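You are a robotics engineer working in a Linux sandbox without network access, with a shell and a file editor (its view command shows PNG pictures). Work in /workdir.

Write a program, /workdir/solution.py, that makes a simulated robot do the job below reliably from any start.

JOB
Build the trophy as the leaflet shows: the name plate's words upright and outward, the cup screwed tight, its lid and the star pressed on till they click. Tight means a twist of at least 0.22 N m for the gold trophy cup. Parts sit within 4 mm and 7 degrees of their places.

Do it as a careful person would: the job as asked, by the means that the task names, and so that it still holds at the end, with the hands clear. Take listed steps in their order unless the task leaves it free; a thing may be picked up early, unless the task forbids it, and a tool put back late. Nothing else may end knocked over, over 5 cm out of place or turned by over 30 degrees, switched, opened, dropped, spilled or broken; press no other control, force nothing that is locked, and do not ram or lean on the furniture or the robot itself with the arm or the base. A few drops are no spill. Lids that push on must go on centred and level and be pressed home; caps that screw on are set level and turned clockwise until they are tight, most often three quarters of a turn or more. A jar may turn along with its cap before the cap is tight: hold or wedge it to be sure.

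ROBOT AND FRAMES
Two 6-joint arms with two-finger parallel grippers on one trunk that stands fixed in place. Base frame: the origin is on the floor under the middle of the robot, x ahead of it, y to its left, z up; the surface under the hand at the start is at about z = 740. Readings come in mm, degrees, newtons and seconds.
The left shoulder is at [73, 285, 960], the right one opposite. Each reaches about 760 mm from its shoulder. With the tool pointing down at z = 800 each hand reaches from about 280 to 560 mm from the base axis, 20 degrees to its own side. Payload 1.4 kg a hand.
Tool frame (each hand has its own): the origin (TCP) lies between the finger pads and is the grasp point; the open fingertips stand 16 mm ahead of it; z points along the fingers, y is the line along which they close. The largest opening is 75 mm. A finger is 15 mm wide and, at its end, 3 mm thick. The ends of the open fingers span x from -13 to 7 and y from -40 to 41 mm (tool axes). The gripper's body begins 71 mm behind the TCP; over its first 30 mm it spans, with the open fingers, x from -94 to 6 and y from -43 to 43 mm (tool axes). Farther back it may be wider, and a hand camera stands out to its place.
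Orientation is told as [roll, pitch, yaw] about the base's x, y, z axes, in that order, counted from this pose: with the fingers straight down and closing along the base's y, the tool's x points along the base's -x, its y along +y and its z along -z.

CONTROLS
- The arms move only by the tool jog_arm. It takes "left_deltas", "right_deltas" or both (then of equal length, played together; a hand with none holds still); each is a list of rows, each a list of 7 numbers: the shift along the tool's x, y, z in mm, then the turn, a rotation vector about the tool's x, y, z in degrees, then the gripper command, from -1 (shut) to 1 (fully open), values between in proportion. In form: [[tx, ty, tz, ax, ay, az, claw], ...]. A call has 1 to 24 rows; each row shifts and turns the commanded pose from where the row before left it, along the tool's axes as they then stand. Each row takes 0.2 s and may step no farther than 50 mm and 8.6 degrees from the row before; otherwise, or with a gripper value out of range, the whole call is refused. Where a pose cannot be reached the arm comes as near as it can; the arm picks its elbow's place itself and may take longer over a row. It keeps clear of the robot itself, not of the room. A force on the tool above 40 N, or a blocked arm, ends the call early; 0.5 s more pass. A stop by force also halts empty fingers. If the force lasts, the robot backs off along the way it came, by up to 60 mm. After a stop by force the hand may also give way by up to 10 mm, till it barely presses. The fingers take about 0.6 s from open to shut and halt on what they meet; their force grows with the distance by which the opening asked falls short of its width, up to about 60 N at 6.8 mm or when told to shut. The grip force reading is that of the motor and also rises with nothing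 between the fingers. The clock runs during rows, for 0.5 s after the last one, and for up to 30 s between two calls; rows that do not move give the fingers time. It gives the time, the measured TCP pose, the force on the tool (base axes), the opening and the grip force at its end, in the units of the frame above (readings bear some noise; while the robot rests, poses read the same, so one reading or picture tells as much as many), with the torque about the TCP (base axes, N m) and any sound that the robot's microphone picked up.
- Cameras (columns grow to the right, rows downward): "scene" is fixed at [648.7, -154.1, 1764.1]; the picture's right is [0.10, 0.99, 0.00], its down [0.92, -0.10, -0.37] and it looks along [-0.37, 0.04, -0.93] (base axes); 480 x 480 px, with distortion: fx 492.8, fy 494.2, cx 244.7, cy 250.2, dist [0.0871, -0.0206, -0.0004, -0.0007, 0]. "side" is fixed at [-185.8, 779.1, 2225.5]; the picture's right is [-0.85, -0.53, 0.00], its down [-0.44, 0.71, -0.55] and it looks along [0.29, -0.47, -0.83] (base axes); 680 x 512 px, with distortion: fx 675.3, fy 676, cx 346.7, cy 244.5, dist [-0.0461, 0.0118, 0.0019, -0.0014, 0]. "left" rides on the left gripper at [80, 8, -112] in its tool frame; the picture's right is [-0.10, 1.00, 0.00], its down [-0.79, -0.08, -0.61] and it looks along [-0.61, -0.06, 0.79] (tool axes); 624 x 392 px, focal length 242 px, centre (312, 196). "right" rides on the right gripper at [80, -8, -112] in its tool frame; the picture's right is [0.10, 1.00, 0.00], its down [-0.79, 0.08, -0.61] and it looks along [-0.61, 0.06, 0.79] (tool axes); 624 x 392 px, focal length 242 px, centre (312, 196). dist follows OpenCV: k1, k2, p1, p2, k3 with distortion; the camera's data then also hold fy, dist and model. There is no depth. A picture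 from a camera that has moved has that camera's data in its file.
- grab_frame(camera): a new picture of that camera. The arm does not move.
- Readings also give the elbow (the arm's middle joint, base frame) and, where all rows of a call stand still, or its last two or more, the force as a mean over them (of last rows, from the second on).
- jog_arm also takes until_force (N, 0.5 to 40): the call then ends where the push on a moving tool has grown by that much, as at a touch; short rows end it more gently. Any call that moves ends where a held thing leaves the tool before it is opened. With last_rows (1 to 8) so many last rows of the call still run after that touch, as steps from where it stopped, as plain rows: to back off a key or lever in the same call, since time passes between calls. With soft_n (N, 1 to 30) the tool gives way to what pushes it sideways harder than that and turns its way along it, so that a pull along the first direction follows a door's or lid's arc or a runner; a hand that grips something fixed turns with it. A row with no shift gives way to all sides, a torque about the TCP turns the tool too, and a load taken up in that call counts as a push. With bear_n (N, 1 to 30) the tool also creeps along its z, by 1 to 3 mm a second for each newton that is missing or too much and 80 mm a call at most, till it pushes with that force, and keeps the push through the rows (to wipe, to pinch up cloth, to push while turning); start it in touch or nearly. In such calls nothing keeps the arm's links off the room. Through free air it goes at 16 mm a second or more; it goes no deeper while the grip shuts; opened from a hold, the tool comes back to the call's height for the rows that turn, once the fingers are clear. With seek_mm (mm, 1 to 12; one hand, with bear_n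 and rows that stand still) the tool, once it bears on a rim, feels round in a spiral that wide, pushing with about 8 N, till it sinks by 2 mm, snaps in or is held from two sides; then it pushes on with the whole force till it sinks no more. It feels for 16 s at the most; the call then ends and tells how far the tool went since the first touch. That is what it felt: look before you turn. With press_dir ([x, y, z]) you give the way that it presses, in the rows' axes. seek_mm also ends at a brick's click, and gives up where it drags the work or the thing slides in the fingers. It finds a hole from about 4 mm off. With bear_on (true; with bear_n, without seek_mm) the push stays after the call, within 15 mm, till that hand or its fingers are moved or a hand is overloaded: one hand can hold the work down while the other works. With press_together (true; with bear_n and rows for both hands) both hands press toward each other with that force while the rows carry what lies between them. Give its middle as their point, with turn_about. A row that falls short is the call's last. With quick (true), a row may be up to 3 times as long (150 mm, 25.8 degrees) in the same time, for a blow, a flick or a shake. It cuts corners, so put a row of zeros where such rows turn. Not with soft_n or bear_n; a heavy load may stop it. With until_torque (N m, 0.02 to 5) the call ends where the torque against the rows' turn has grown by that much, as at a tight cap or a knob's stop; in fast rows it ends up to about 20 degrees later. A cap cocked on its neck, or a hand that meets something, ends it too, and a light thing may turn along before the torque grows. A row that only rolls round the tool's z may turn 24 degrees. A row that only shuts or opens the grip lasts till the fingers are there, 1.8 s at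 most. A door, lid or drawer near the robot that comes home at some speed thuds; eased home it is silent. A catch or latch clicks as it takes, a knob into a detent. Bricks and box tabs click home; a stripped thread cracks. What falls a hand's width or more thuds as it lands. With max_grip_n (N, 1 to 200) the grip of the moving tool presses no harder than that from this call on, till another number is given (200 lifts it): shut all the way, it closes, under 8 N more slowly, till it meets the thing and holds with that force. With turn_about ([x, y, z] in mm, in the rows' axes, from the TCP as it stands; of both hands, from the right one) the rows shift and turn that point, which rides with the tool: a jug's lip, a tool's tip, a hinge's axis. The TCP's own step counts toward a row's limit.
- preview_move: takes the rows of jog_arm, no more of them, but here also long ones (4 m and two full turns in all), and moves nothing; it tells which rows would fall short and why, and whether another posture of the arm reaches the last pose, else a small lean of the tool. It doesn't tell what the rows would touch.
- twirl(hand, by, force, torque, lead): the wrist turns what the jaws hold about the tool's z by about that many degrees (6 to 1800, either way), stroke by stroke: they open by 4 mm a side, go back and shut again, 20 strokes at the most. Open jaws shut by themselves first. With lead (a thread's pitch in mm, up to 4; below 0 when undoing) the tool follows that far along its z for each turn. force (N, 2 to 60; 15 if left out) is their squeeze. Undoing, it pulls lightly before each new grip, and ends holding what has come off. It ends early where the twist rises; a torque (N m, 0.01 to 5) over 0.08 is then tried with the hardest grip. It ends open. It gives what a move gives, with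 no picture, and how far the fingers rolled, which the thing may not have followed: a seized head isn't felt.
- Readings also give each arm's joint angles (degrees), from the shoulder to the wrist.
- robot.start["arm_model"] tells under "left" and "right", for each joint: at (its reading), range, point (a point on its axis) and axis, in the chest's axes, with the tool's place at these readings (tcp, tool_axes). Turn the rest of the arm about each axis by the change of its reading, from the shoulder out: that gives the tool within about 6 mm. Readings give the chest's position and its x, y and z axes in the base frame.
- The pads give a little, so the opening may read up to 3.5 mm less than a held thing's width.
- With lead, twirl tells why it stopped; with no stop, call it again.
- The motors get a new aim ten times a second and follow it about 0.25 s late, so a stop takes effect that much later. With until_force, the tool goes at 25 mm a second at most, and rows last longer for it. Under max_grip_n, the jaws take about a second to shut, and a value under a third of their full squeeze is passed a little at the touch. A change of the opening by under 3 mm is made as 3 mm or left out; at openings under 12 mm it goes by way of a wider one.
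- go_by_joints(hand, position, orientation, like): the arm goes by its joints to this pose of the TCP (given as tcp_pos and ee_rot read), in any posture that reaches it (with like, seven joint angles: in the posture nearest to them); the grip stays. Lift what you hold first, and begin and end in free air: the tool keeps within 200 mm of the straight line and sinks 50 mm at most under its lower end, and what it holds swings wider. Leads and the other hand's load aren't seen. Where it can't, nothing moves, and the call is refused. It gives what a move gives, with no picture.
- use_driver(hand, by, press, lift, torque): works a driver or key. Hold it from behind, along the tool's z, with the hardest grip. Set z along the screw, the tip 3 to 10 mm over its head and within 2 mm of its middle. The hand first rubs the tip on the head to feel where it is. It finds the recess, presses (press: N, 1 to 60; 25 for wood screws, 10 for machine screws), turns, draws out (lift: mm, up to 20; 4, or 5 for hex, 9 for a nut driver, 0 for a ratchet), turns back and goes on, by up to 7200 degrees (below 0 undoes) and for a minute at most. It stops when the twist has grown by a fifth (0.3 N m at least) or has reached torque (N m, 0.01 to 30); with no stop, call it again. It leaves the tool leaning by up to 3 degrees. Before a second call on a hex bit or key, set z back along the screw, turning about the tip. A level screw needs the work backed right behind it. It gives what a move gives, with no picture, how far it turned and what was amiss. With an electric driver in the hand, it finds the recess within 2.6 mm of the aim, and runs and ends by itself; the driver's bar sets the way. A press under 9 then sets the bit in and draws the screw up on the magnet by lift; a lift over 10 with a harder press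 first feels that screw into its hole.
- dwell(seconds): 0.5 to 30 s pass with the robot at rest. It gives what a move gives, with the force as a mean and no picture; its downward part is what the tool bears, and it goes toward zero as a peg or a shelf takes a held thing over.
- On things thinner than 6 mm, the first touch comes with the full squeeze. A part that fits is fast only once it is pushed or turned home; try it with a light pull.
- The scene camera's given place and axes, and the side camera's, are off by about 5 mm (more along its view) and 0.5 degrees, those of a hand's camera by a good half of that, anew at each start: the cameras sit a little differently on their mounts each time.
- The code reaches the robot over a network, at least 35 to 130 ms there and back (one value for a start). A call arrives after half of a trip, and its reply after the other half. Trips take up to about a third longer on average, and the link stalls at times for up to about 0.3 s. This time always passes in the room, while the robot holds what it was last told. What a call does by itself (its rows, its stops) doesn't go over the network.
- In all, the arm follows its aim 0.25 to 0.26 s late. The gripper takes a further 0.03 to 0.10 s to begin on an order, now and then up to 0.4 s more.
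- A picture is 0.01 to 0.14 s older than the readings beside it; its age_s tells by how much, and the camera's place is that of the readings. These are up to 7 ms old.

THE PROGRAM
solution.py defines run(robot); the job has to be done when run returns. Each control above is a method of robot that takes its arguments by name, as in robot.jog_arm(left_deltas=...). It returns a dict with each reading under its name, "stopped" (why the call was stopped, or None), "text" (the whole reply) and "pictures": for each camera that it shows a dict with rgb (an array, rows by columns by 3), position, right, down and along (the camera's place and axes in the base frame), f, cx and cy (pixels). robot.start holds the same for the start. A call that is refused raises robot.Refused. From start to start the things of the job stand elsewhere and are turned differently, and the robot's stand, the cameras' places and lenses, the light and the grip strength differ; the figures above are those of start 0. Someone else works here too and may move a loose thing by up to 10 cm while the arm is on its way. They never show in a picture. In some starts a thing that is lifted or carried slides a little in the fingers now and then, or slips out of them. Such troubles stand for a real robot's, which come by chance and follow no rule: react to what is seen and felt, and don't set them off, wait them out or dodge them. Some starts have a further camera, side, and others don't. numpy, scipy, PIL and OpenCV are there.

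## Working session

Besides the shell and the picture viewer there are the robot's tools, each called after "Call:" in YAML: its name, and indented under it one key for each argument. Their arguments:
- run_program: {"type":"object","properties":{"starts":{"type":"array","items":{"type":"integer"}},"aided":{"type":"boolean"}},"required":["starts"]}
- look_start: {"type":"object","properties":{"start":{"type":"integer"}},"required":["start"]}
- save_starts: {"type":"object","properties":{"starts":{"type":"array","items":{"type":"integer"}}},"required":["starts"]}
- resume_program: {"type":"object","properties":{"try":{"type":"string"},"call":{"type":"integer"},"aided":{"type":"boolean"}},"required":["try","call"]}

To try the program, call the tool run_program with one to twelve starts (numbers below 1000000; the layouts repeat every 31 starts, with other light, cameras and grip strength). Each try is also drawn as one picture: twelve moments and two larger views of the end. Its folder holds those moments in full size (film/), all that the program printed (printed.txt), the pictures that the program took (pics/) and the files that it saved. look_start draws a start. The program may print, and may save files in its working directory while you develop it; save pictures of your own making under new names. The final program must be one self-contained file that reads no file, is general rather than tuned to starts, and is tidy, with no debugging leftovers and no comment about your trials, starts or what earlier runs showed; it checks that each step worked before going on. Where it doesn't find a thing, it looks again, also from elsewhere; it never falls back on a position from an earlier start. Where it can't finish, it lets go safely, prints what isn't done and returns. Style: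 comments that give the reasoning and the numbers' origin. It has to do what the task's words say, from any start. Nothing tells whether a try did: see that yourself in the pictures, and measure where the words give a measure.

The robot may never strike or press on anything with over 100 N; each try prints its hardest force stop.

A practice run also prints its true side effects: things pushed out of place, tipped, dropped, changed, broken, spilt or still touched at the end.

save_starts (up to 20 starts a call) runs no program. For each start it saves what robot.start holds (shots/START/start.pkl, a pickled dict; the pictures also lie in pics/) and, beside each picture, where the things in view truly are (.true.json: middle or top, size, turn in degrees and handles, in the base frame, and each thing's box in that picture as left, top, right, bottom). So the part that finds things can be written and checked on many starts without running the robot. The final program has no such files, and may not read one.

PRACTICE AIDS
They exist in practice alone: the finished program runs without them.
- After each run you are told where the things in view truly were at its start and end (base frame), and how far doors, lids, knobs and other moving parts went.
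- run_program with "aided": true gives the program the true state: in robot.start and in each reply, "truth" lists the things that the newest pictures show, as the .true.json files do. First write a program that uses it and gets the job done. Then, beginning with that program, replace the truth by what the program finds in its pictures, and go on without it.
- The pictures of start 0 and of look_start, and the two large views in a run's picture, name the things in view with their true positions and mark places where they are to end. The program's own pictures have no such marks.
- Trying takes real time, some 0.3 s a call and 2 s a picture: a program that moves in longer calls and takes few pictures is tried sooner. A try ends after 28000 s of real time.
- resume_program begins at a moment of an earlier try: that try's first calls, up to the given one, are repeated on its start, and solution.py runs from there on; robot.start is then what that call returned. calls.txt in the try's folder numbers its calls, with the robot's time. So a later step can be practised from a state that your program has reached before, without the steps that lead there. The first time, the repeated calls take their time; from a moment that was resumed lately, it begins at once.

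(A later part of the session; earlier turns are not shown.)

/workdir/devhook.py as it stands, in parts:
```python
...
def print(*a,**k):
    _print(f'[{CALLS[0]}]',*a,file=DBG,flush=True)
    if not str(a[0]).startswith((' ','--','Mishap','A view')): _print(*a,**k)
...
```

```bash
cd /workdir; grep -h "GRIP" runs/086_*/dbg.txt | awk '{print $3,$5,$13,$14,$15,$16,$18}' | python -c "
import sys,numpy as np
rows=[l.split() for l in sys.stdin]
import collections
d=collections.defaultdict(lambda:[0,0])
for r in rows:
    g,lean,d1,d2,ok=int(r[0]),float(r[1]),float(r[2]),float(r[3]),r[4]=='ok'
    k=int(np.floor(d2/2)*2)
    d[k][0]+=ok; d[k][1]+=1
for k in sorted(d): print(k,d[k])
"; cat src/j_job.py
```

```text
-12 [0, 1]
-10 [1, 2]
-8 [11, 11]
-6 [11, 11]
-4 [17, 17]
-2 [4, 4]
0 [7, 9]
2 [11, 11]
4 [7, 12]
6 [1, 8]
8 [0, 2]


# ---------------------------------------------------------------------------------------------
# The job.
# ---------------------------------------------------------------------------------------------

SLOTTING = {'rises': (0, 45), 'dips': (-7, 7)}      # the room that slot_plate needs, in mm and degrees
CUP_TURNING = Grip(54, 2, 55.2, 60, 20, np.arange(0, -360, -10), [0])


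class Job(Handler):
    def __init__(self, robot):
        super().__init__(robot)
        self.turned, self.twists = 0, []        # how far the cup has been turned, and the twists read on the way

    def near_arm(self):
        return min(self.arms, key=self.radius)

    def radius(self, arm):
        return norm((place(self.poses['base']) - shoulder(arm.side))[:2])

    def plate_plan(self):
        return self.plan('plate', self.poses['base'][None] @ SEATS['plate'], skip=('base',), **SLOTTING)

    def plate_sites(self):
        """Free spots for the base while the plate is put in, and their prices."""
        spots, spare = self.free_spots('base')
        # Should the base have to be moved while one hand holds the plate, the other has to be able to reach it.
        farthest = np.max([norm((spots - shoulder(arm.side))[:, :2], axis=1) for arm in self.arms], 0)
        prices = np.minimum(self.site_prices(spots), 12) + lack(spare, 90, 30) + np.minimum(lack(520, farthest, 25), 20)
        # The leaning hand is 124 mm wide, and has to stay clear of the robot's shelf.
        return spots, prices + lack(spots[:, 0], SHELF[0] + 124, 25)

    def site_for_plate(self):
        """A pose for the base in which the plate can be brought to its holder, if possible on a good site."""
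        here, (spots, prices) = self.poses['base'], self.plate_sites()
        try:
            for patience in range(20):
                self.note('base', None)
                wish = self.plan('plate', all_ways(spots, SEATS['plate']), np.repeat(prices, len(ANY_WAY)), **SLOTTING)
                if wish is None:
                    break
                site = wish.target @ inverse(SEATS['plate'])
                self.note('base', site)
                fitting = self.plate_plan()
                self.note('base', here)
                moving = self.plan('base', site @ turn(Z, ANY_WAY))
                if fitting and moving and fitting.cost < wish.cost + 2 and moving.cost < 4 + patience:
                    return site
                prices[norm(spots - place(site), axis=1) < 70] += 5
        finally:
            self.note('base', here)
        return None

    def turn_base_for_plate(self):
        """Moves and turns the base, unless the plate can easily be put in as it stands."""
        plan = self.plate_plan()
        easy = plan and plan.cost < (8 if plan.arm.held else 5 + plan.grip.price)
        if easy and norm(place(plan.target) - shoulder(plan.arm.side)) < 560:
            return
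        site = self.site_for_plate()
        # A leaning tool can't turn it at will: it is then set on the site as it comes, and turned there bit by bit.
        for moves in range(0 if site is None else 4):
            self.move('base', site @ turn(Z, ANY_WAY), 30 * (ANY_WAY > 0) + moves * abs(wrap(ANY_WAY)) / 10)
            if norm(rotvec(site @ inverse(self.poses['base']))) < 10:
                break

    def ensure_site(self):
        """Keeps the base where an arm can finish the trophy, with room for it to wander in the screwing."""
        slack = 35 if 'stem' in self.built else 15 * ('drum' in self.built)
        for _ in range(3):
            if 220 - slack < self.radius(self.near_arm()) < 345 + slack:
                return
            spots, spare = self.free_spots('base')
            prices = self.site_prices(spots) + lack(spare, 70, 30)
            self.move('base', all_ways(spots), np.repeat(prices, len(ANY_WAY)))

    # --- Feeling a part in ---------------------------------------------------------------------

    def lead(self, arm, *poses, pace=2):
        """Leads the held part through these poses; where it can't follow, it presses with 0.5 N a mm."""
        arm.line(*(pose @ inverse(arm.hold) for pose in poses), pace=pace, free=False)

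    def present(self, arm, pose):
        """Brings the held part's underside as exactly as can be to that pose, in free air."""
        arm.settle(pose @ inverse(arm.hold), place(arm.hold))

    def slot_plate(self, arm, seat, side):
        """Feeds the plate into its slot, first the lower corner on that side. Tells whether it went in.

        The slot has well under a mm of play, but its back is the block's face, which stands from
        18 mm (the rails' tops) to 25 mm over the seat: each corner in turn is leant on that.
        """
        corner = np.array([31.0 * side, 1, 0])

        def pose(out, back, up, dip=6, lead=2):
            """That corner's offset from its place, and the degrees by which it dips and leads toward the block."""
            slant = turn(Z, side * lead) @ turn(Y, side * dip) @ turn(X, 1.5)
            return seat @ shift(side * out, back, up) @ about(corner, slant)

        def reached():
            return (carry(inverse(seat) @ arm.pose @ arm.hold, corner) - corner) * [side, 1, 1]

        def back_out():
            self.lead(arm, pose(-2.5, min(reached()[1], 0) - 1, 28, 3, 0), pace=4)
            return False

        for _ in range(3):
            self.present(arm, pose(-2.5, -4, 22))
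            if 20.3 < reached()[2] < 23.5:
                break
        print('    before', reached())  #DBG
        self.lead(arm, pose(-2.5, 2.5, 22))
        face = reached()[1]
        print('    leant', reached(), arm.force)  #DBG
        if not -2.3 < face < 3.3:
            return back_out()
        # Down the face, then along it till the corner meets the end of the slot.
        self.lead(arm, pose(-2.5, face + 1.5, 21), pose(-2.5, face + 1.5, 14.5), pose(5, face + 1.5, 14.5))
        end = reached()[0]
        print('    corner', reached(), arm.force)  #DBG
        if end > 3.5 or reached()[2] > 16.3:
            return back_out()
        # The other corner is swung against the face, and dips in.
        self.lead(arm, pose(end + 1, face + 1, 14.5), pose(end + 1, face + 1, 14.5, lead=-2),
                  pose(end, face + 1, 8, dip=2, lead=-1.5))
        print('    both', reached(), arm.force)  #DBG
        if place(inverse(seat) @ arm.pose @ arm.hold)[2] > 13.5:
            return back_out()
        self.lead(arm, seat @ shift(*reached()[:2] * [side, 1], 0), pace=3)
        print('    home', reached(), arm.force)  #DBG
        return reached()[2] < 4 or back_out()

    def insert_plate(self):
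        if self.lies('plate'):
            # Either hand may end up with the plate, and the other can't lift the base from much beyond 580 mm.
            if max(map(self.radius, self.arms)) > 580:
                spots, prices = self.plate_sites()
                self.move('base', all_ways(spots), np.repeat(prices, len(ANY_WAY)))
            self.regrip_plate()
        self.turn_base_for_plate()
        mark('base')  #DBG
        plan = self.plate_plan()
        if plan is None:
            raise Trouble('there is no way to bring the plate to its holder')
        arm = plan.arm
        self.fetch('plate', plan)
        self.travel(arm, shift(45 * Z) @ self.poses['base'] @ SEATS['plate'] @ inverse(arm.hold))
        mark('hover')  #DBG
        # Taken by its faces, straight from the stand, the plate is seen edge on and can't be read.
        if arm.grip.width > 2 and self.read_plate(arm) < 1:
            arm.unsure = True
            raise Trouble('the plate is held the wrong way round')
        for side in (1, -1) * 3:
            self.present(arm, self.locate(arm, 'base') @ SEATS['plate'] @ shift(0, -5, 30))
            seat = self.locate(arm, 'base') @ SEATS['plate']
            if self.plate_plan() is None:
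                raise Trouble('the plate has shifted in the fingers')
            if self.slot_plate(arm, seat, side):
                return self.release(arm, SEATS['plate'])
        raise Trouble('the plate does not go into its holder')

    def release(self, arm, seat):
        """Lets go of the held part on the trophy, and checks that it is on that seat, if need be from all sides."""
        name, self.lost_at = arm.held, place(self.poses['base'] @ seat)
        top = max(self.top('base'), carry(arm.pose @ arm.hold, MODELS[name].points)[:, 2].max())
        self.let_go(arm, top)
        self.room.posts[name] = [(*self.lost_at[:2], 30, top)]
        views = itertools.chain([self.observe(arm)], self.circle_round(arm, self.lost_at))
        if not any(self.seated(view, name, seat) for view in views):
            raise Trouble(f'the {name} is not seen on its seat')
        self.build(name, seat)

    def find_hole(self, arm, entry):
        """Taps the held part down lightly here and there round the entry pose, till it sinks in.

        Returns the pose at which it entered. The holes have about 1 mm of play, and the arm lands
        about as far from its aim; so each tap goes where the odds are best after the misses so far.
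        """
        def offset():
            return place(arm.pose @ arm.hold) - place(entry)

        def tap(aim, level):
            self.present(arm, shift(*aim, level + 4.5) @ entry)
            before = offset()
            self.lead(arm, shift(*aim, level - 4.5) @ entry, pace=2.5)
            print('    tap', aim, before, offset(), arm.force)  #DBG
            return before, offset()

        # A first tap beside the hole tells the height at which the part is stopped.
        aim = 5 * arm.pose[:2, 1]
        touch = tap(aim, 0)[1]
        level, drift = touch[2] - 0.5, 0.4 * (touch[:2] - aim)
        # A picture errs mostly along its line of sight, so that height also tells where the hole is. What
        # is left is about a pixel or two (1.5 mm), with a long tail for a camera that is a degree askew.
        sight = place(entry) - place(arm.rig.camera(arm.q))
        grid = np.moveaxis(np.mgrid[-6:6.01:0.25, -6:6.01:0.25], 0, -1)
        odds = (1 + (norm(grid - 0.6 * level * sight[:2] / sight[2], axis=2) / 1.5) ** 2) ** -2
        for misses in range(32):
            if misses > 1:
                self.observe(arm)               # each tap may swivel the part a little between the pads
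            aim = grid[np.unravel_index(cv2.GaussianBlur(odds, (0, 0), 3).argmax(), odds.shape)] - drift
            before, touch = tap(aim, level)
            middle = (before + touch)[:2] / 2
            if touch[2] < level - 1.3:
                self.lead(arm, shift(*middle, level - 7) @ entry)
                print('    deeper', offset(), arm.force)  #DBG
                if offset()[2] < level - 3:
                    return shift(*middle, level) @ entry
            level += 0.4 * (touch[2] - level)
            drift += 0.3 * (touch[:2] - aim - drift)
            for spot in (middle, touch[:2]):
                odds *= 1 - 0.65 * np.exp(-norm(grid - spot, axis=2) ** 2)
        arm.unsure = True
        raise Trouble(f'the {arm.held} does not go in')

    def lower(self, arm, entry, way):
        """Leads the held part that far down from the entry pose, in stages, so that nothing is forced."""
        def depth():
            return (place(entry) - place(arm.pose @ arm.hold))[2]

        def sinks(stage, aside):
            goal = min(depth() + stage, way)
            self.lead(arm, shift(aside - (goal + 1) * Z) @ entry, pace=stage / 3)
            print('    lower', aside[:2], goal, place(arm.pose @ arm.hold) - place(entry), arm.force)  #DBG
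            return depth() > goal - 2 - stage / 5

        # A part may catch on the rod's upper 26 mm; it is then lifted and tried a little aside.
        for aside in np.vstack([np.zeros(3), circle(1.2, 0, 4), circle(2, 0, 6), circle(3, 0, 6)]):
            if aside.any():
                self.lead(arm, shift(aside + (2 - depth()) * Z) @ entry)
            while sinks(6, aside):
                if depth() > min(way - 3.2, 26):
                    while depth() < way - 5.2 and sinks(16, np.zeros(3)):
                        pass
                    return
        raise Trouble(f'the {arm.held} is caught on the way down')

    def bring(self, name, height, lean, spins=ANY_WAY):
        """Fetches a part, by way of a nearer spot if need be, and holds it over the trophy."""
        for relays in range(6):
            # Farther out than 430 mm an arm stops too unsurely to find a hole.
            near = self.near_arm()
            arms = [arm for arm in self.arms if arm is near or self.radius(arm) < 430]
            grasps = self.grasps(name, arms, GRIPS[name][:1])
            entries = self.poses['base'] @ shift(height * Z) @ turn(Z, np.array(spins))
            plan = self.plan(name, entries, rises=(0, 25, -10), skip=('base', 'rod'), lean=lean, grasps=grasps)
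            with suppress(Surprise):
                # An awkward posture is also a less well measured one, so a second handling pays.
                if plan and (plan.cost < 4 or relays or plan.arm.held):
                    print('  bring', name, plan.arm.name, round(plan.cost, 1), round(angle(plan.tool[:3, 2], -Z)), round(self.radius(plan.arm)))  #DBG
                    self.fetch(name, plan)
                    break
                if self.lies(name):
                    self.hand_over(name, [near] if name == 'star' else self.arms)
                else:
                    self.relay(name, [near])
        else:
            raise Trouble(f'the {name} cannot be brought to the trophy')
        arm = plan.arm
        self.travel(arm, shift(25 * Z) @ plan.target @ inverse(arm.hold))
        entry = inverse(self.poses['base']) @ plan.target
        self.present(arm, shift(10 * Z) @ self.over(arm, entry))
        return arm, self.over(arm, entry)

    def over(self, arm, entry):
        """A pose given in the base's frame, placed by a fresh picture of the trophy."""
        point = carry(self.locate(arm, 'base'), place(entry))
        return at(point, self.poses['base'] @ entry)

    def thread(self, name):
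        """Leads a part down the rod to its seat, or till the rod's tip is 8 mm from the palm."""
        self.ensure_site()
        arm, entry = self.bring(name, ROD_TIP, 25)
        mark('over ' + name)  #DBG
        entry = self.find_hole(arm, entry)
        tool = entry @ inverse(arm.hold)
        room = (carry(inverse(tool), place(entry))[2] + 71 - 8) / -tool[2, 2]       # the palm is 71 mm behind the TCP
        self.lower(arm, entry, min(ROD_TIP - SEATS[name][2, 3], room))
        self.release(arm, SEATS[name])

    def slip_into_dish(self, arm, entry, side):
        """Dips the column's foot on that side into the dish, whose round wall centres it. Tells whether it went in.

        Tapped on the rim, the column would swivel between the pads. At a slant of 8 degrees, the most that
        the rod inside allows, that edge is 2.7 mm lower than its middle and goes in without a touch.
        """
        way = side * arm.pose[:3, 1] * [1, 1, 0]

        def pose(along, down, slant):
            edge = place(entry) + 19.5 * way
            return shift(along * way - down * Z) @ about(edge, twist(slant * np.cross(Z, way))) @ entry

        self.present(arm, pose(-7, -3, 8))
        self.lead(arm, pose(-7, 3.5, 8))
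        print('    dipped', place(arm.pose @ arm.hold) - place(entry), arm.force)  #DBG
        self.lead(arm, pose(3.5, 4, 8))
        print('    wall', place(arm.pose @ arm.hold) - place(entry), arm.force)  #DBG
        self.lead(arm, pose(3.5, 4, 8), pose(3, 5, 0), pose(1, 9, 0))
        print('    down', place(arm.pose @ arm.hold) - place(entry), arm.force)  #DBG
        return (place(entry) - place(arm.pose @ arm.hold))[2] > 4.5

    def place_column(self):
        """The column is wide enough to go over the rod unaided, but has to find the dish, whose rim is 8 mm high."""
        self.ensure_site()
        arm, entry = self.bring('column', ROD_TIP, 25)
        mark('over column')  #DBG
        rim = SEATS['column'][2, 3] + 8
        for side, aside in zip((1, -1) * 4, (0, 0, 2, -2, -2, 2, 4, -4)):
            self.lead(arm, at([*entry[:2, 3], TABLE + rim + 10], entry), pace=8)
            entry = at(carry(self.locate(arm, 'base'), rim * Z) + aside * np.cross(arm.pose[:3, 1], Z), entry)
            if self.slip_into_dish(arm, entry, side):
                return self.release(arm, SEATS['column'])
        arm.unsure = True
        raise Trouble('the column does not go into the dish')

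    # --- The cup, its lid and the star ---------------------------------------------------------

    def place_cup(self):
        self.ensure_site()
        arm, entry = self.bring('cup', ROD_TIP, 25)
        mark('over cup')  #DBG
        self.find_hole(arm, entry)
        self.release(arm, self.seat('cup'))

    def best_stroke(self):
        """The arm, and the tool's poses in the cup's frame, for the longest clockwise turn up to 180 degrees."""
        cup = self.poses['base'] @ self.built['cup']
        tools = CUP_TURNING.tools_for(cup)
        best = (-np.inf,)
        for arm in self.arms:
            cost = self.strain(arm, [tools, shift(3 * Z) @ tools], 75, ('base', 'rod'))
            for first, length in itertools.product(range(36), range(5, 20)):
                span = (first + np.arange(length)) % 36
                if (worth := (3 - cost[span]).sum()) > best[0]:
                    best = worth, arm, inverse(cup) @ tools[span]
        if len(best) == 1:
            raise Trouble('the cup is out of reach for turning')
        return best[1:]

    def screw_cup(self):
        """Turns the cup, stroke by stroke, till the twist is well over 0.22 N m.

        The base would turn along at 0.15 N m, so the hand bears down on it meanwhile. It then slips
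        at about 0.5 N m, which also keeps the thread from being forced.
        """
        arm, tools = self.best_stroke()
        self.reach_for_cup(arm, tools[0])
        twists, base, limit = self.twists, self.poses['base'], self.turned + 360 * (THREAD + 3)
        while self.turned < limit:
            cup = self.take_cup(arm, at(place(self.locate(arm, 'base')), base), tools[0])
            for first in range(0, len(tools) - 1, 3):
                goals = cup @ tools[first:first + 4]
                arm.push = -(12 if self.turned < 360 * (THREAD - 1) else 18) * Z
                arm.line(*goals, pace=12, free=False)
                self.turned += 10 * (len(goals) - 1)
                twists.append(arm.read('torque')[2])
                # The first turn is loose, so it shows what the joints' friction adds to the reading.
                tight = min(twists[-2:]) - np.median(twists[:12]) > 0.3
                print('    twist', self.turned, twists[-1], round((arm.command - arm.motors)[5], 1), arm.force, place(arm.pose) - place(goals[-1]))  #DBG
                # A base that walks round one of its corners drags the hand aside, and would tip.
                if tight or norm((place(arm.pose) - place(goals[-1]))[:2]) > 7.5:
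                    break
            arm.press(0)
            arm.open(75)
            self.built['cup'] = shift(max(THREAD - self.turned / 360, 0) * Z) @ SEATS['cup']
            if tight:
                return self.let_go(arm, self.top('base'))
            arm.line(*shift((place(arm.pose) - place(goals[-1])) * [1, 1, 0]) @ cup @ tools[:first + 4][::-1], pace=15)
        raise Trouble('the cup does not come tight')

    def press_home(self, arm, name):
        """Bears down harder and harder till the click is heard."""
        for newtons in range(10, 56, 5):
            if 'snap' not in arm.heard:
                arm.press(newtons)
                print('    press', newtons, arm.force, place(arm.pose), arm.heard)  #DBG
        arm.press(0)
        if 'snap' not in arm.heard:
            raise Trouble(f'the {name} does not click')
        self.clicked.add(name)

    def fit_lid(self):
        self.face_arm()
        arm, entry = self.bring('lid', SEATS['lid'][2, 3] + 6, 15)
        mark('over lid')  #DBG
        arm.heard = ''
        self.find_hole(arm, entry)
        self.press_home(arm, 'lid')
        self.release(arm, SEATS['lid'])

    def face_arm(self):
        """Turns the trophy by its cup, clockwise, till the plate faces the nearer arm or away from it."""
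        for _ in range(4):
            self.ensure_site()
            arm = self.near_arm()
            self.read_heading(arm)
            base = self.poses['base']
            degrees = (heading(base[:3, 1]) - heading(place(base) - shoulder(arm.side)) + 30) % 180 - 30
            if degrees < 30:
                return
            turner, tools = self.best_stroke()
            spare = max(len(tools) - round(degrees / 10) - 1, 0)
            tools = tools[spare // 2:len(tools) - (spare + 1) // 2]
            self.reach_for_cup(turner, tools[0])
            cup = self.take_cup(turner, self.locate(turner, 'base'), tools[0])
            turner.line(*cup @ tools, pace=8, free=False)
            self.let_go(turner, self.top('base'))
        raise Trouble('the trophy does not turn')

    def reach_for_cup(self, arm, tool):
        """Brings the open hand over the cup. Far out, it has to lean away from the arm to get that high."""
        self.park(arm.other)
        if arm.held:
            self.put_away(arm)
        arm.open(75)
        goal = backed(self.poses['base'] @ self.built['cup'] @ tool, self.top('base'))
        across = carry(turn(Z, heading(place(goal) - shoulder(arm.side))), -Y)
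        goals = np.array([about(place(goal), twist(lean * across)) @ goal for lean in range(0, 16, 3)])
        self.travel(arm, goals[np.argmax(leeway(arm.rig.joints(goals)) > 1)])

    def take_cup(self, arm, base, tool):
        """Shuts the jaws on the cup's rim. Returns the cup's pose, at the height at which the hand has come to rest."""
        cup = base @ self.built['cup']
        arm.settle(cup @ tool)
        if abs(arm.shut(CUP_TURNING.squeeze) - CUP_TURNING.width + 1) > 3:
            raise Trouble('the fingers did not close on the cup as they should')
        return shift((arm.pose - cup @ tool)[2, 3] * Z) @ cup

    def fit_star(self):
        self.face_arm()
        arm, entry = self.bring('star', SEATS['star'][2, 3] + 8, 34, [0, 180])
        mark('over star')  #DBG
        arm.heard = ''
        entry = self.find_hole(arm, entry)
        self.press_home(arm, 'star')
        self.release(arm, at(place(SEATS['star']), inverse(self.poses['base']) @ entry))

    def attempt(self, part, step, *arguments):
        """Does a step; after a mishap it takes stock and, unless its part is in place by then, begins again."""
        for tries in range(8):
            try:
                if tries and self.poses:
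                    self.recover(part, tries > 1)
                if part not in self.built:
                    step(*arguments)
                return
            except (Trouble, self.link.robot.Refused) as trouble:
                print(f'Mishap: {trouble}.')
                print(' ' + '>'.join(f.name for f in traceback.extract_tb(sys.exc_info()[2])[1:])); tr(self, *TT); mark('mishap')  #DBG
        raise Trouble('too many mishaps')

    def steps(self):
        """What the leaflet asks, in its order: (what is then done, the part that it adds, the step, its arguments)."""
        return [('kit found', None, self.survey),
                ('name plate put in', 'plate', self.insert_plate),
                ('drum put on', 'drum', self.thread, 'drum'),
                ('dish put on', 'dish', self.thread, 'dish'),
                ('column put on', 'column', self.place_column),
                ('top put on', 'top', self.thread, 'top'),
                ('stem put on', 'stem', self.thread, 'stem'),
                ('cup put on', 'cup', self.place_cup),
                ('cup screwed tight', None, self.screw_cup),
                ('lid pressed on', 'lid', self.fit_lid),
                ('star pressed on', 'star', self.fit_star)]

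    def stand_clear(self):
        """Sets down whatever is still held, and takes both hands away."""
        for arm in self.arms:
            for action in (self.retreat, lambda arm: arm.held and self.put_away(arm), self.park):
                try:
                    action(arm)
                except (Trouble, self.link.robot.Refused) as trouble:
                    print(f'Mishap: {trouble}.')
```

```bash
cd /workdir; cat src/z_run.py; cat build.py; cat src/f_arm.py
```

```text
def run(robot):
    job = Job(robot)
    steps = job.steps()
    try:
        while steps:
            job.attempt(*steps[0][1:])
            print(f'Done: {steps.pop(0)[0]}.')
    except Trouble as trouble:
        print(f'Giving up, {trouble}. Not done: {"; ".join(step[0] for step in steps)}.')
    finally:
        job.stand_clear()
# build.py EXPERIMENT [RUN CALL] [NAME=VALUE ...] -> dev solution ; build.py final
import sys,glob,pickle,re
src=''.join(open(f).read() for f in sorted(glob.glob('/workdir/src/[a-y]_*.py')))
opts=[a for a in sys.argv if '=' in a]; argv=[a for a in sys.argv if '=' not in a]
if argv[1]=='final':
    src=''.join(l for l in (src+open('/workdir/src/z_run.py').read()).splitlines(True) if not l.rstrip().endswith('#DBG'))
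else:
    st=pickle.dumps(pickle.load(open(f'/workdir/runs/{argv[2]}/log.pkl','rb'))['states'][int(argv[3])]) if len(argv)>2 else None
    src+=open('/workdir/devhook.py').read()+f'RESUME={st!r}\nSTOP=RECOVER=None\n'+''.join(o+'\n' for o in opts)+open(argv[1]).read()
compile(src,'solution.py','exec'); open('/workdir/solution.py','w').write(src)


# ---------------------------------------------------------------------------------------------
# Moving one arm. Its joints are soft and stick, so moves are worked out joint by joint.
# ---------------------------------------------------------------------------------------------

class Trouble(Exception):
    """A step did not go as it should."""


class Surprise(Trouble):
    """A part lies otherwise than was planned for. It has been noted anew, so a new plan is all that it takes."""


class Shortfall(Trouble):
    """The controller did not let an arm go all the way. Nothing was touched."""


class Link:
    """The robot and its newest readings."""

    def __init__(self, robot):
        self.robot, self.reply = robot, robot.start

    def call(self, control, **arguments):
        self.reply = getattr(self.robot, control)(**arguments)
        return self.reply


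class Arm:
    # Measured per joint: the angle by which it stops short of its aim, the play of its gear
    # to either side, and its stiffness in N m per degree.
    DRAG = np.array([0.24, 0.4, 0.48, 0.5, 0.46, 0.39])
    DRAG_PER_MM = np.array([0, 0.001, 0, 0, 0, 0])      # the shoulder's grows with the reach
    PLAY = np.array([0.13, 0.02, 0, 0, 0.09, 0.05])
    STIFFNESS = np.array([1.4, 1.4, 1.4, 0.175, 0.175, 0.175])
    SCATTER = np.array([0.12, 0.2, 0.2, 0.17, 0.14, 0.14])     # degrees by which its stop varies

    def __init__(self, link, name):
        self.link, self.name, self.side = link, name, 1 if name == 'left' else -1
        self.rig, self.table_hue = Rig(self.side), None
        self.held, self.hold = None, None       # the thing in the fingers and its pose in the tool frame
        self.grip, self.first_hold = None, None     # how it was gripped, and its pose then
        self.unsure = False                     # whether its present pose is in doubt
        self.claw, self.heard = 1.0, ''
        self.width = 0.0                        # the opening at which the jaws last came to a halt
        self.push = np.zeros(3)                 # force that the tool is to exert, in N
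        self.bias, self.play = np.array([0, 0, 1.0, 0, 0, 0]), np.zeros(6)
        self.command = self.motors

    def read(self, key):
        return np.array(self.link.reply[f'{self.name}_{key}'], float)

    @property
    def motors(self):
        """The joint angles that give the tool's pose as read; of an arm at full stretch, its own readings."""
        rotation = Rotation.from_euler('xyz', self.read('ee_rot'), degrees=True).as_rotvec(degrees=True)
        q = solve_joints(self.side, shift(self.read('tcp_pos')) @ twist(rotation) @ DOWN)
        return q if np.isfinite(q).all() else np.delete(self.read('joint angles'), 2)

    @property
    def q(self):
        return self.motors + self.play

    @property
    def pose(self):
        return self.rig.tool(self.q)

    @property
    def opening(self):
        return float(self.read('opening'))

    @property
    def force(self):
        return np.array(self.link.reply.get(f'{self.name}_mean force', self.read('contact_force')), float)

    def resync(self):
        """Rows count from the commanded pose, which can't be read: this sets it to the present one."""
        self.command, self.push = self.motors, np.zeros(3)
        try:
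            self.link.call('go_by_joints', hand=self.name, position=self.read('tcp_pos').tolist(),
                           orientation=self.read('ee_rot').tolist(), like=self.read('joint angles').tolist())
        except self.link.robot.Refused:
            pass

    def rows(self, commands):
        """The jog rows that lead through these joint commands, within a row's 50 mm and 8.6 degrees."""
        rows = []
        for a, b in zip([self.command, *commands], commands):
            step = inverse(chain(self.side, a)[0]) @ chain(self.side, b)[0]
            count = int(max(norm(place(step)) / 42, norm(rotvec(step)) / 7.5)) + 1
            poses = chain(self.side, np.linspace(a, b, count + 1))[0]
            steps = inverse(poses[:-1]) @ poses[1:]
            rows += np.c_[place(steps), rotvec(steps), np.full(len(steps), self.claw)].tolist()
        return rows

    def send(self, commands, rest=1, **options):
        rows = self.rows(commands) + [[0, 0, 0, 0, 0, 0, self.claw]] * rest
        self.command = commands[-1] if len(commands) else self.command
        for first in range(0, len(rows), 24):
            before = self.motors
            reply = self.link.call('jog_arm', **{f'{self.name}_deltas': rows[first:first + 24]}, **options)
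            self.play = np.clip(self.play - (self.motors - before), -self.PLAY, self.PLAY)
            self.heard += str(reply.get('heard') or '')
            short = [key for key in reply if key.startswith(self.name) and 'out of reach' in key]
            if reply['stopped'] or short:
                self.resync()
                kind = Trouble if reply['stopped'] else Shortfall
                raise kind(f'the {self.name} arm stopped: {reply["stopped"] or short[0]}')

    def jacobian(self, q, point=(0, 0, 0)):
        """Shift of a point of the tool frame (mm) and turn of the tool (degrees) for a degree of each joint."""
        tool, places, axes = chain(self.side, q + self.rig.errors[:6])
        return np.c_[np.radians(np.cross(axes, carry(tool, point) - places)), axes].T

    def follow(self, path, free=True, rest=1):
        """Leads the joints through these angles, each aimed past its goal by its drag.

        In free air, part of what is left of the error goes into the tool's bias for the next moves.
        """
        start, last, motors = self.q, self.q, self.motors
        way, commands = np.zeros(6), []
        for q in path:
            moves = abs(q - last) > 0.1
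            way, last = np.where(moves, np.sign(q - last), way), np.where(moves, q, last)
            J = self.jacobian(q)
            aim = last + (self.DRAG + self.DRAG_PER_MM * np.degrees(norm(J[:2, 0])) + self.PLAY) * way
            # A force is made by aiming each joint off by its share of the torque, so the tool stays put.
            trim = np.degrees(J[:3].T) / 1000 @ self.push / self.STIFFNESS
            trim += np.linalg.solve(J.T @ J + 0.1 * np.eye(6), J.T @ self.bias)
            commands.append(np.where(way, aim, motors) + trim)
        self.send(commands, rest)
        if free:
            self.bias += 0.25 * J @ (np.clip(last - self.q, -0.8, 0.8) * (abs(self.q - start) > 0.2))

    def swing(self, corners, pace):
        """Goes through the joint angles in corners, starting and ending gently; pace in mm a row."""
        corners = np.vstack([self.q, corners])
        tools = chain(self.side, corners)[0]
        lengths = np.maximum(norm(np.diff(place(tools), axis=0), axis=1), 5 * abs(np.diff(corners, axis=0)).max(1))
        along = np.r_[0, np.cumsum(lengths + 1e-3)]
        stations = along[-1] * (1 - np.cos(np.linspace(0, np.pi, int(1.5 * along[-1] / pace) + 3)[1:])) / 2
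        self.follow(np.array([np.interp(stations, along, column) for column in corners.T]).T)

    def line(self, *goals, pace=15, free=True):
        """Moves the tool straight to a goal pose; of several, at once to the first and then on through the rest."""
        corners, poses = goals if len(goals) > 1 else [self.pose, *goals], []
        for a, b in zip(corners, corners[1:]):
            count = int(max(norm(place(b) - place(a)), 2 * norm(rotvec(b @ inverse(a)))) / pace) + 1
            poses += [between(a, b, k / count) for k in range(1, count + 1)]
        path = self.rig.joints(np.array([*goals[:-1][:1], *poses]))
        if leeway(path).min() < -1:
            raise Trouble(f'the {self.name} arm cannot reach that far')
        self.follow(path, free)

    def nudge(self, goal, point=None, pace=3, free=True, weights=(1, 1, 1, 0.6, 0.6, 0.3)):
        """A small move that brings a point of the tool frame where the goal pose puts it.

        Each joint that moves adds its scatter, so the set of joints is taken that promises the
        least error; weights count it in mm and degrees. Tells whether any move was worth making.
        """
        pose, point = self.pose, np.zeros(3) if point is None else point
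        wanted = np.r_[carry(goal, point) - carry(pose, point), rotvec(goal @ inverse(pose))] * weights
        J = self.jacobian(self.q, point) * np.array(weights)[:, None]
        # Elbow and wrist stop less surely as the arm straightens.
        scatter = self.SCATTER * (1 + np.array([0, 0, 1, 1, 0, 0]) * (max(80 - self.q[2], 0) / 30) ** 2)
        options = []
        for used in itertools.product((0, 1), repeat=6):
            step = np.linalg.lstsq(J * used, wanted, rcond=None)[0]
            if (abs(step) > 0.11).sum() == sum(used) and leeway(self.q + step) > min(0, leeway(self.q)) - 0.5:
                options.append((norm(J @ step - wanted) ** 2 + norm(J * used * scatter) ** 2, step))
        step = min(options, key=lambda option: option[0])[1]
        if abs(step).max() < 0.1:
            return False
        self.follow(np.linspace(self.q, self.q + step, int(norm(wanted[:3]) / pace) + 2)[1:], free)
        return True

    def settle(self, goal, point=None, tries=3, **options):
        """Gets as near to the goal pose as the joints' friction allows."""
        if norm(place(goal) - place(self.pose)) > 12 or norm(rotvec(goal @ inverse(self.pose))) > 4:
            self.line(goal)
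        for _ in range(tries):
            if not self.nudge(goal, point, **options):
                break

    def press(self, newtons):
        """Bears down with that force, where the tool is."""
        self.push = -newtons * Z
        self.follow([self.q], free=False, rest=3)

    def open(self, width):
        self.claw = float(np.clip(width / 37.5 - 1, -1, 1))
        self.held, self.hold, self.unsure = None, None, False
        self.send([], 2)

    def shut(self, newtons):
        # A joint that is still aimed past its goal would creep on at the jaws' jolt.
        self.follow([self.q], free=False, rest=0)
        self.claw = -1.0
        self.send([], 3, max_grip_n=newtons)
        self.width = self.opening
        return self.width

    def look(self):
        """A picture from the hand's camera, posed in the base frame, with the hand's own cover marked."""
        view = View(self.link.robot.grab_frame(camera=self.name)['pictures'][self.name], self.table_hue)
        view.reading, view.pose = self.q, self.rig.camera(self.q)
        return self.covered(view)

    def covered(self, view):
        view.cover = (fingers(self.opening, 1) + PALM).moved(view.pose @ inverse(self.rig.mount))
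        view.paint(view.cover, view.labels, colour=UNSEEN)
        return view
```

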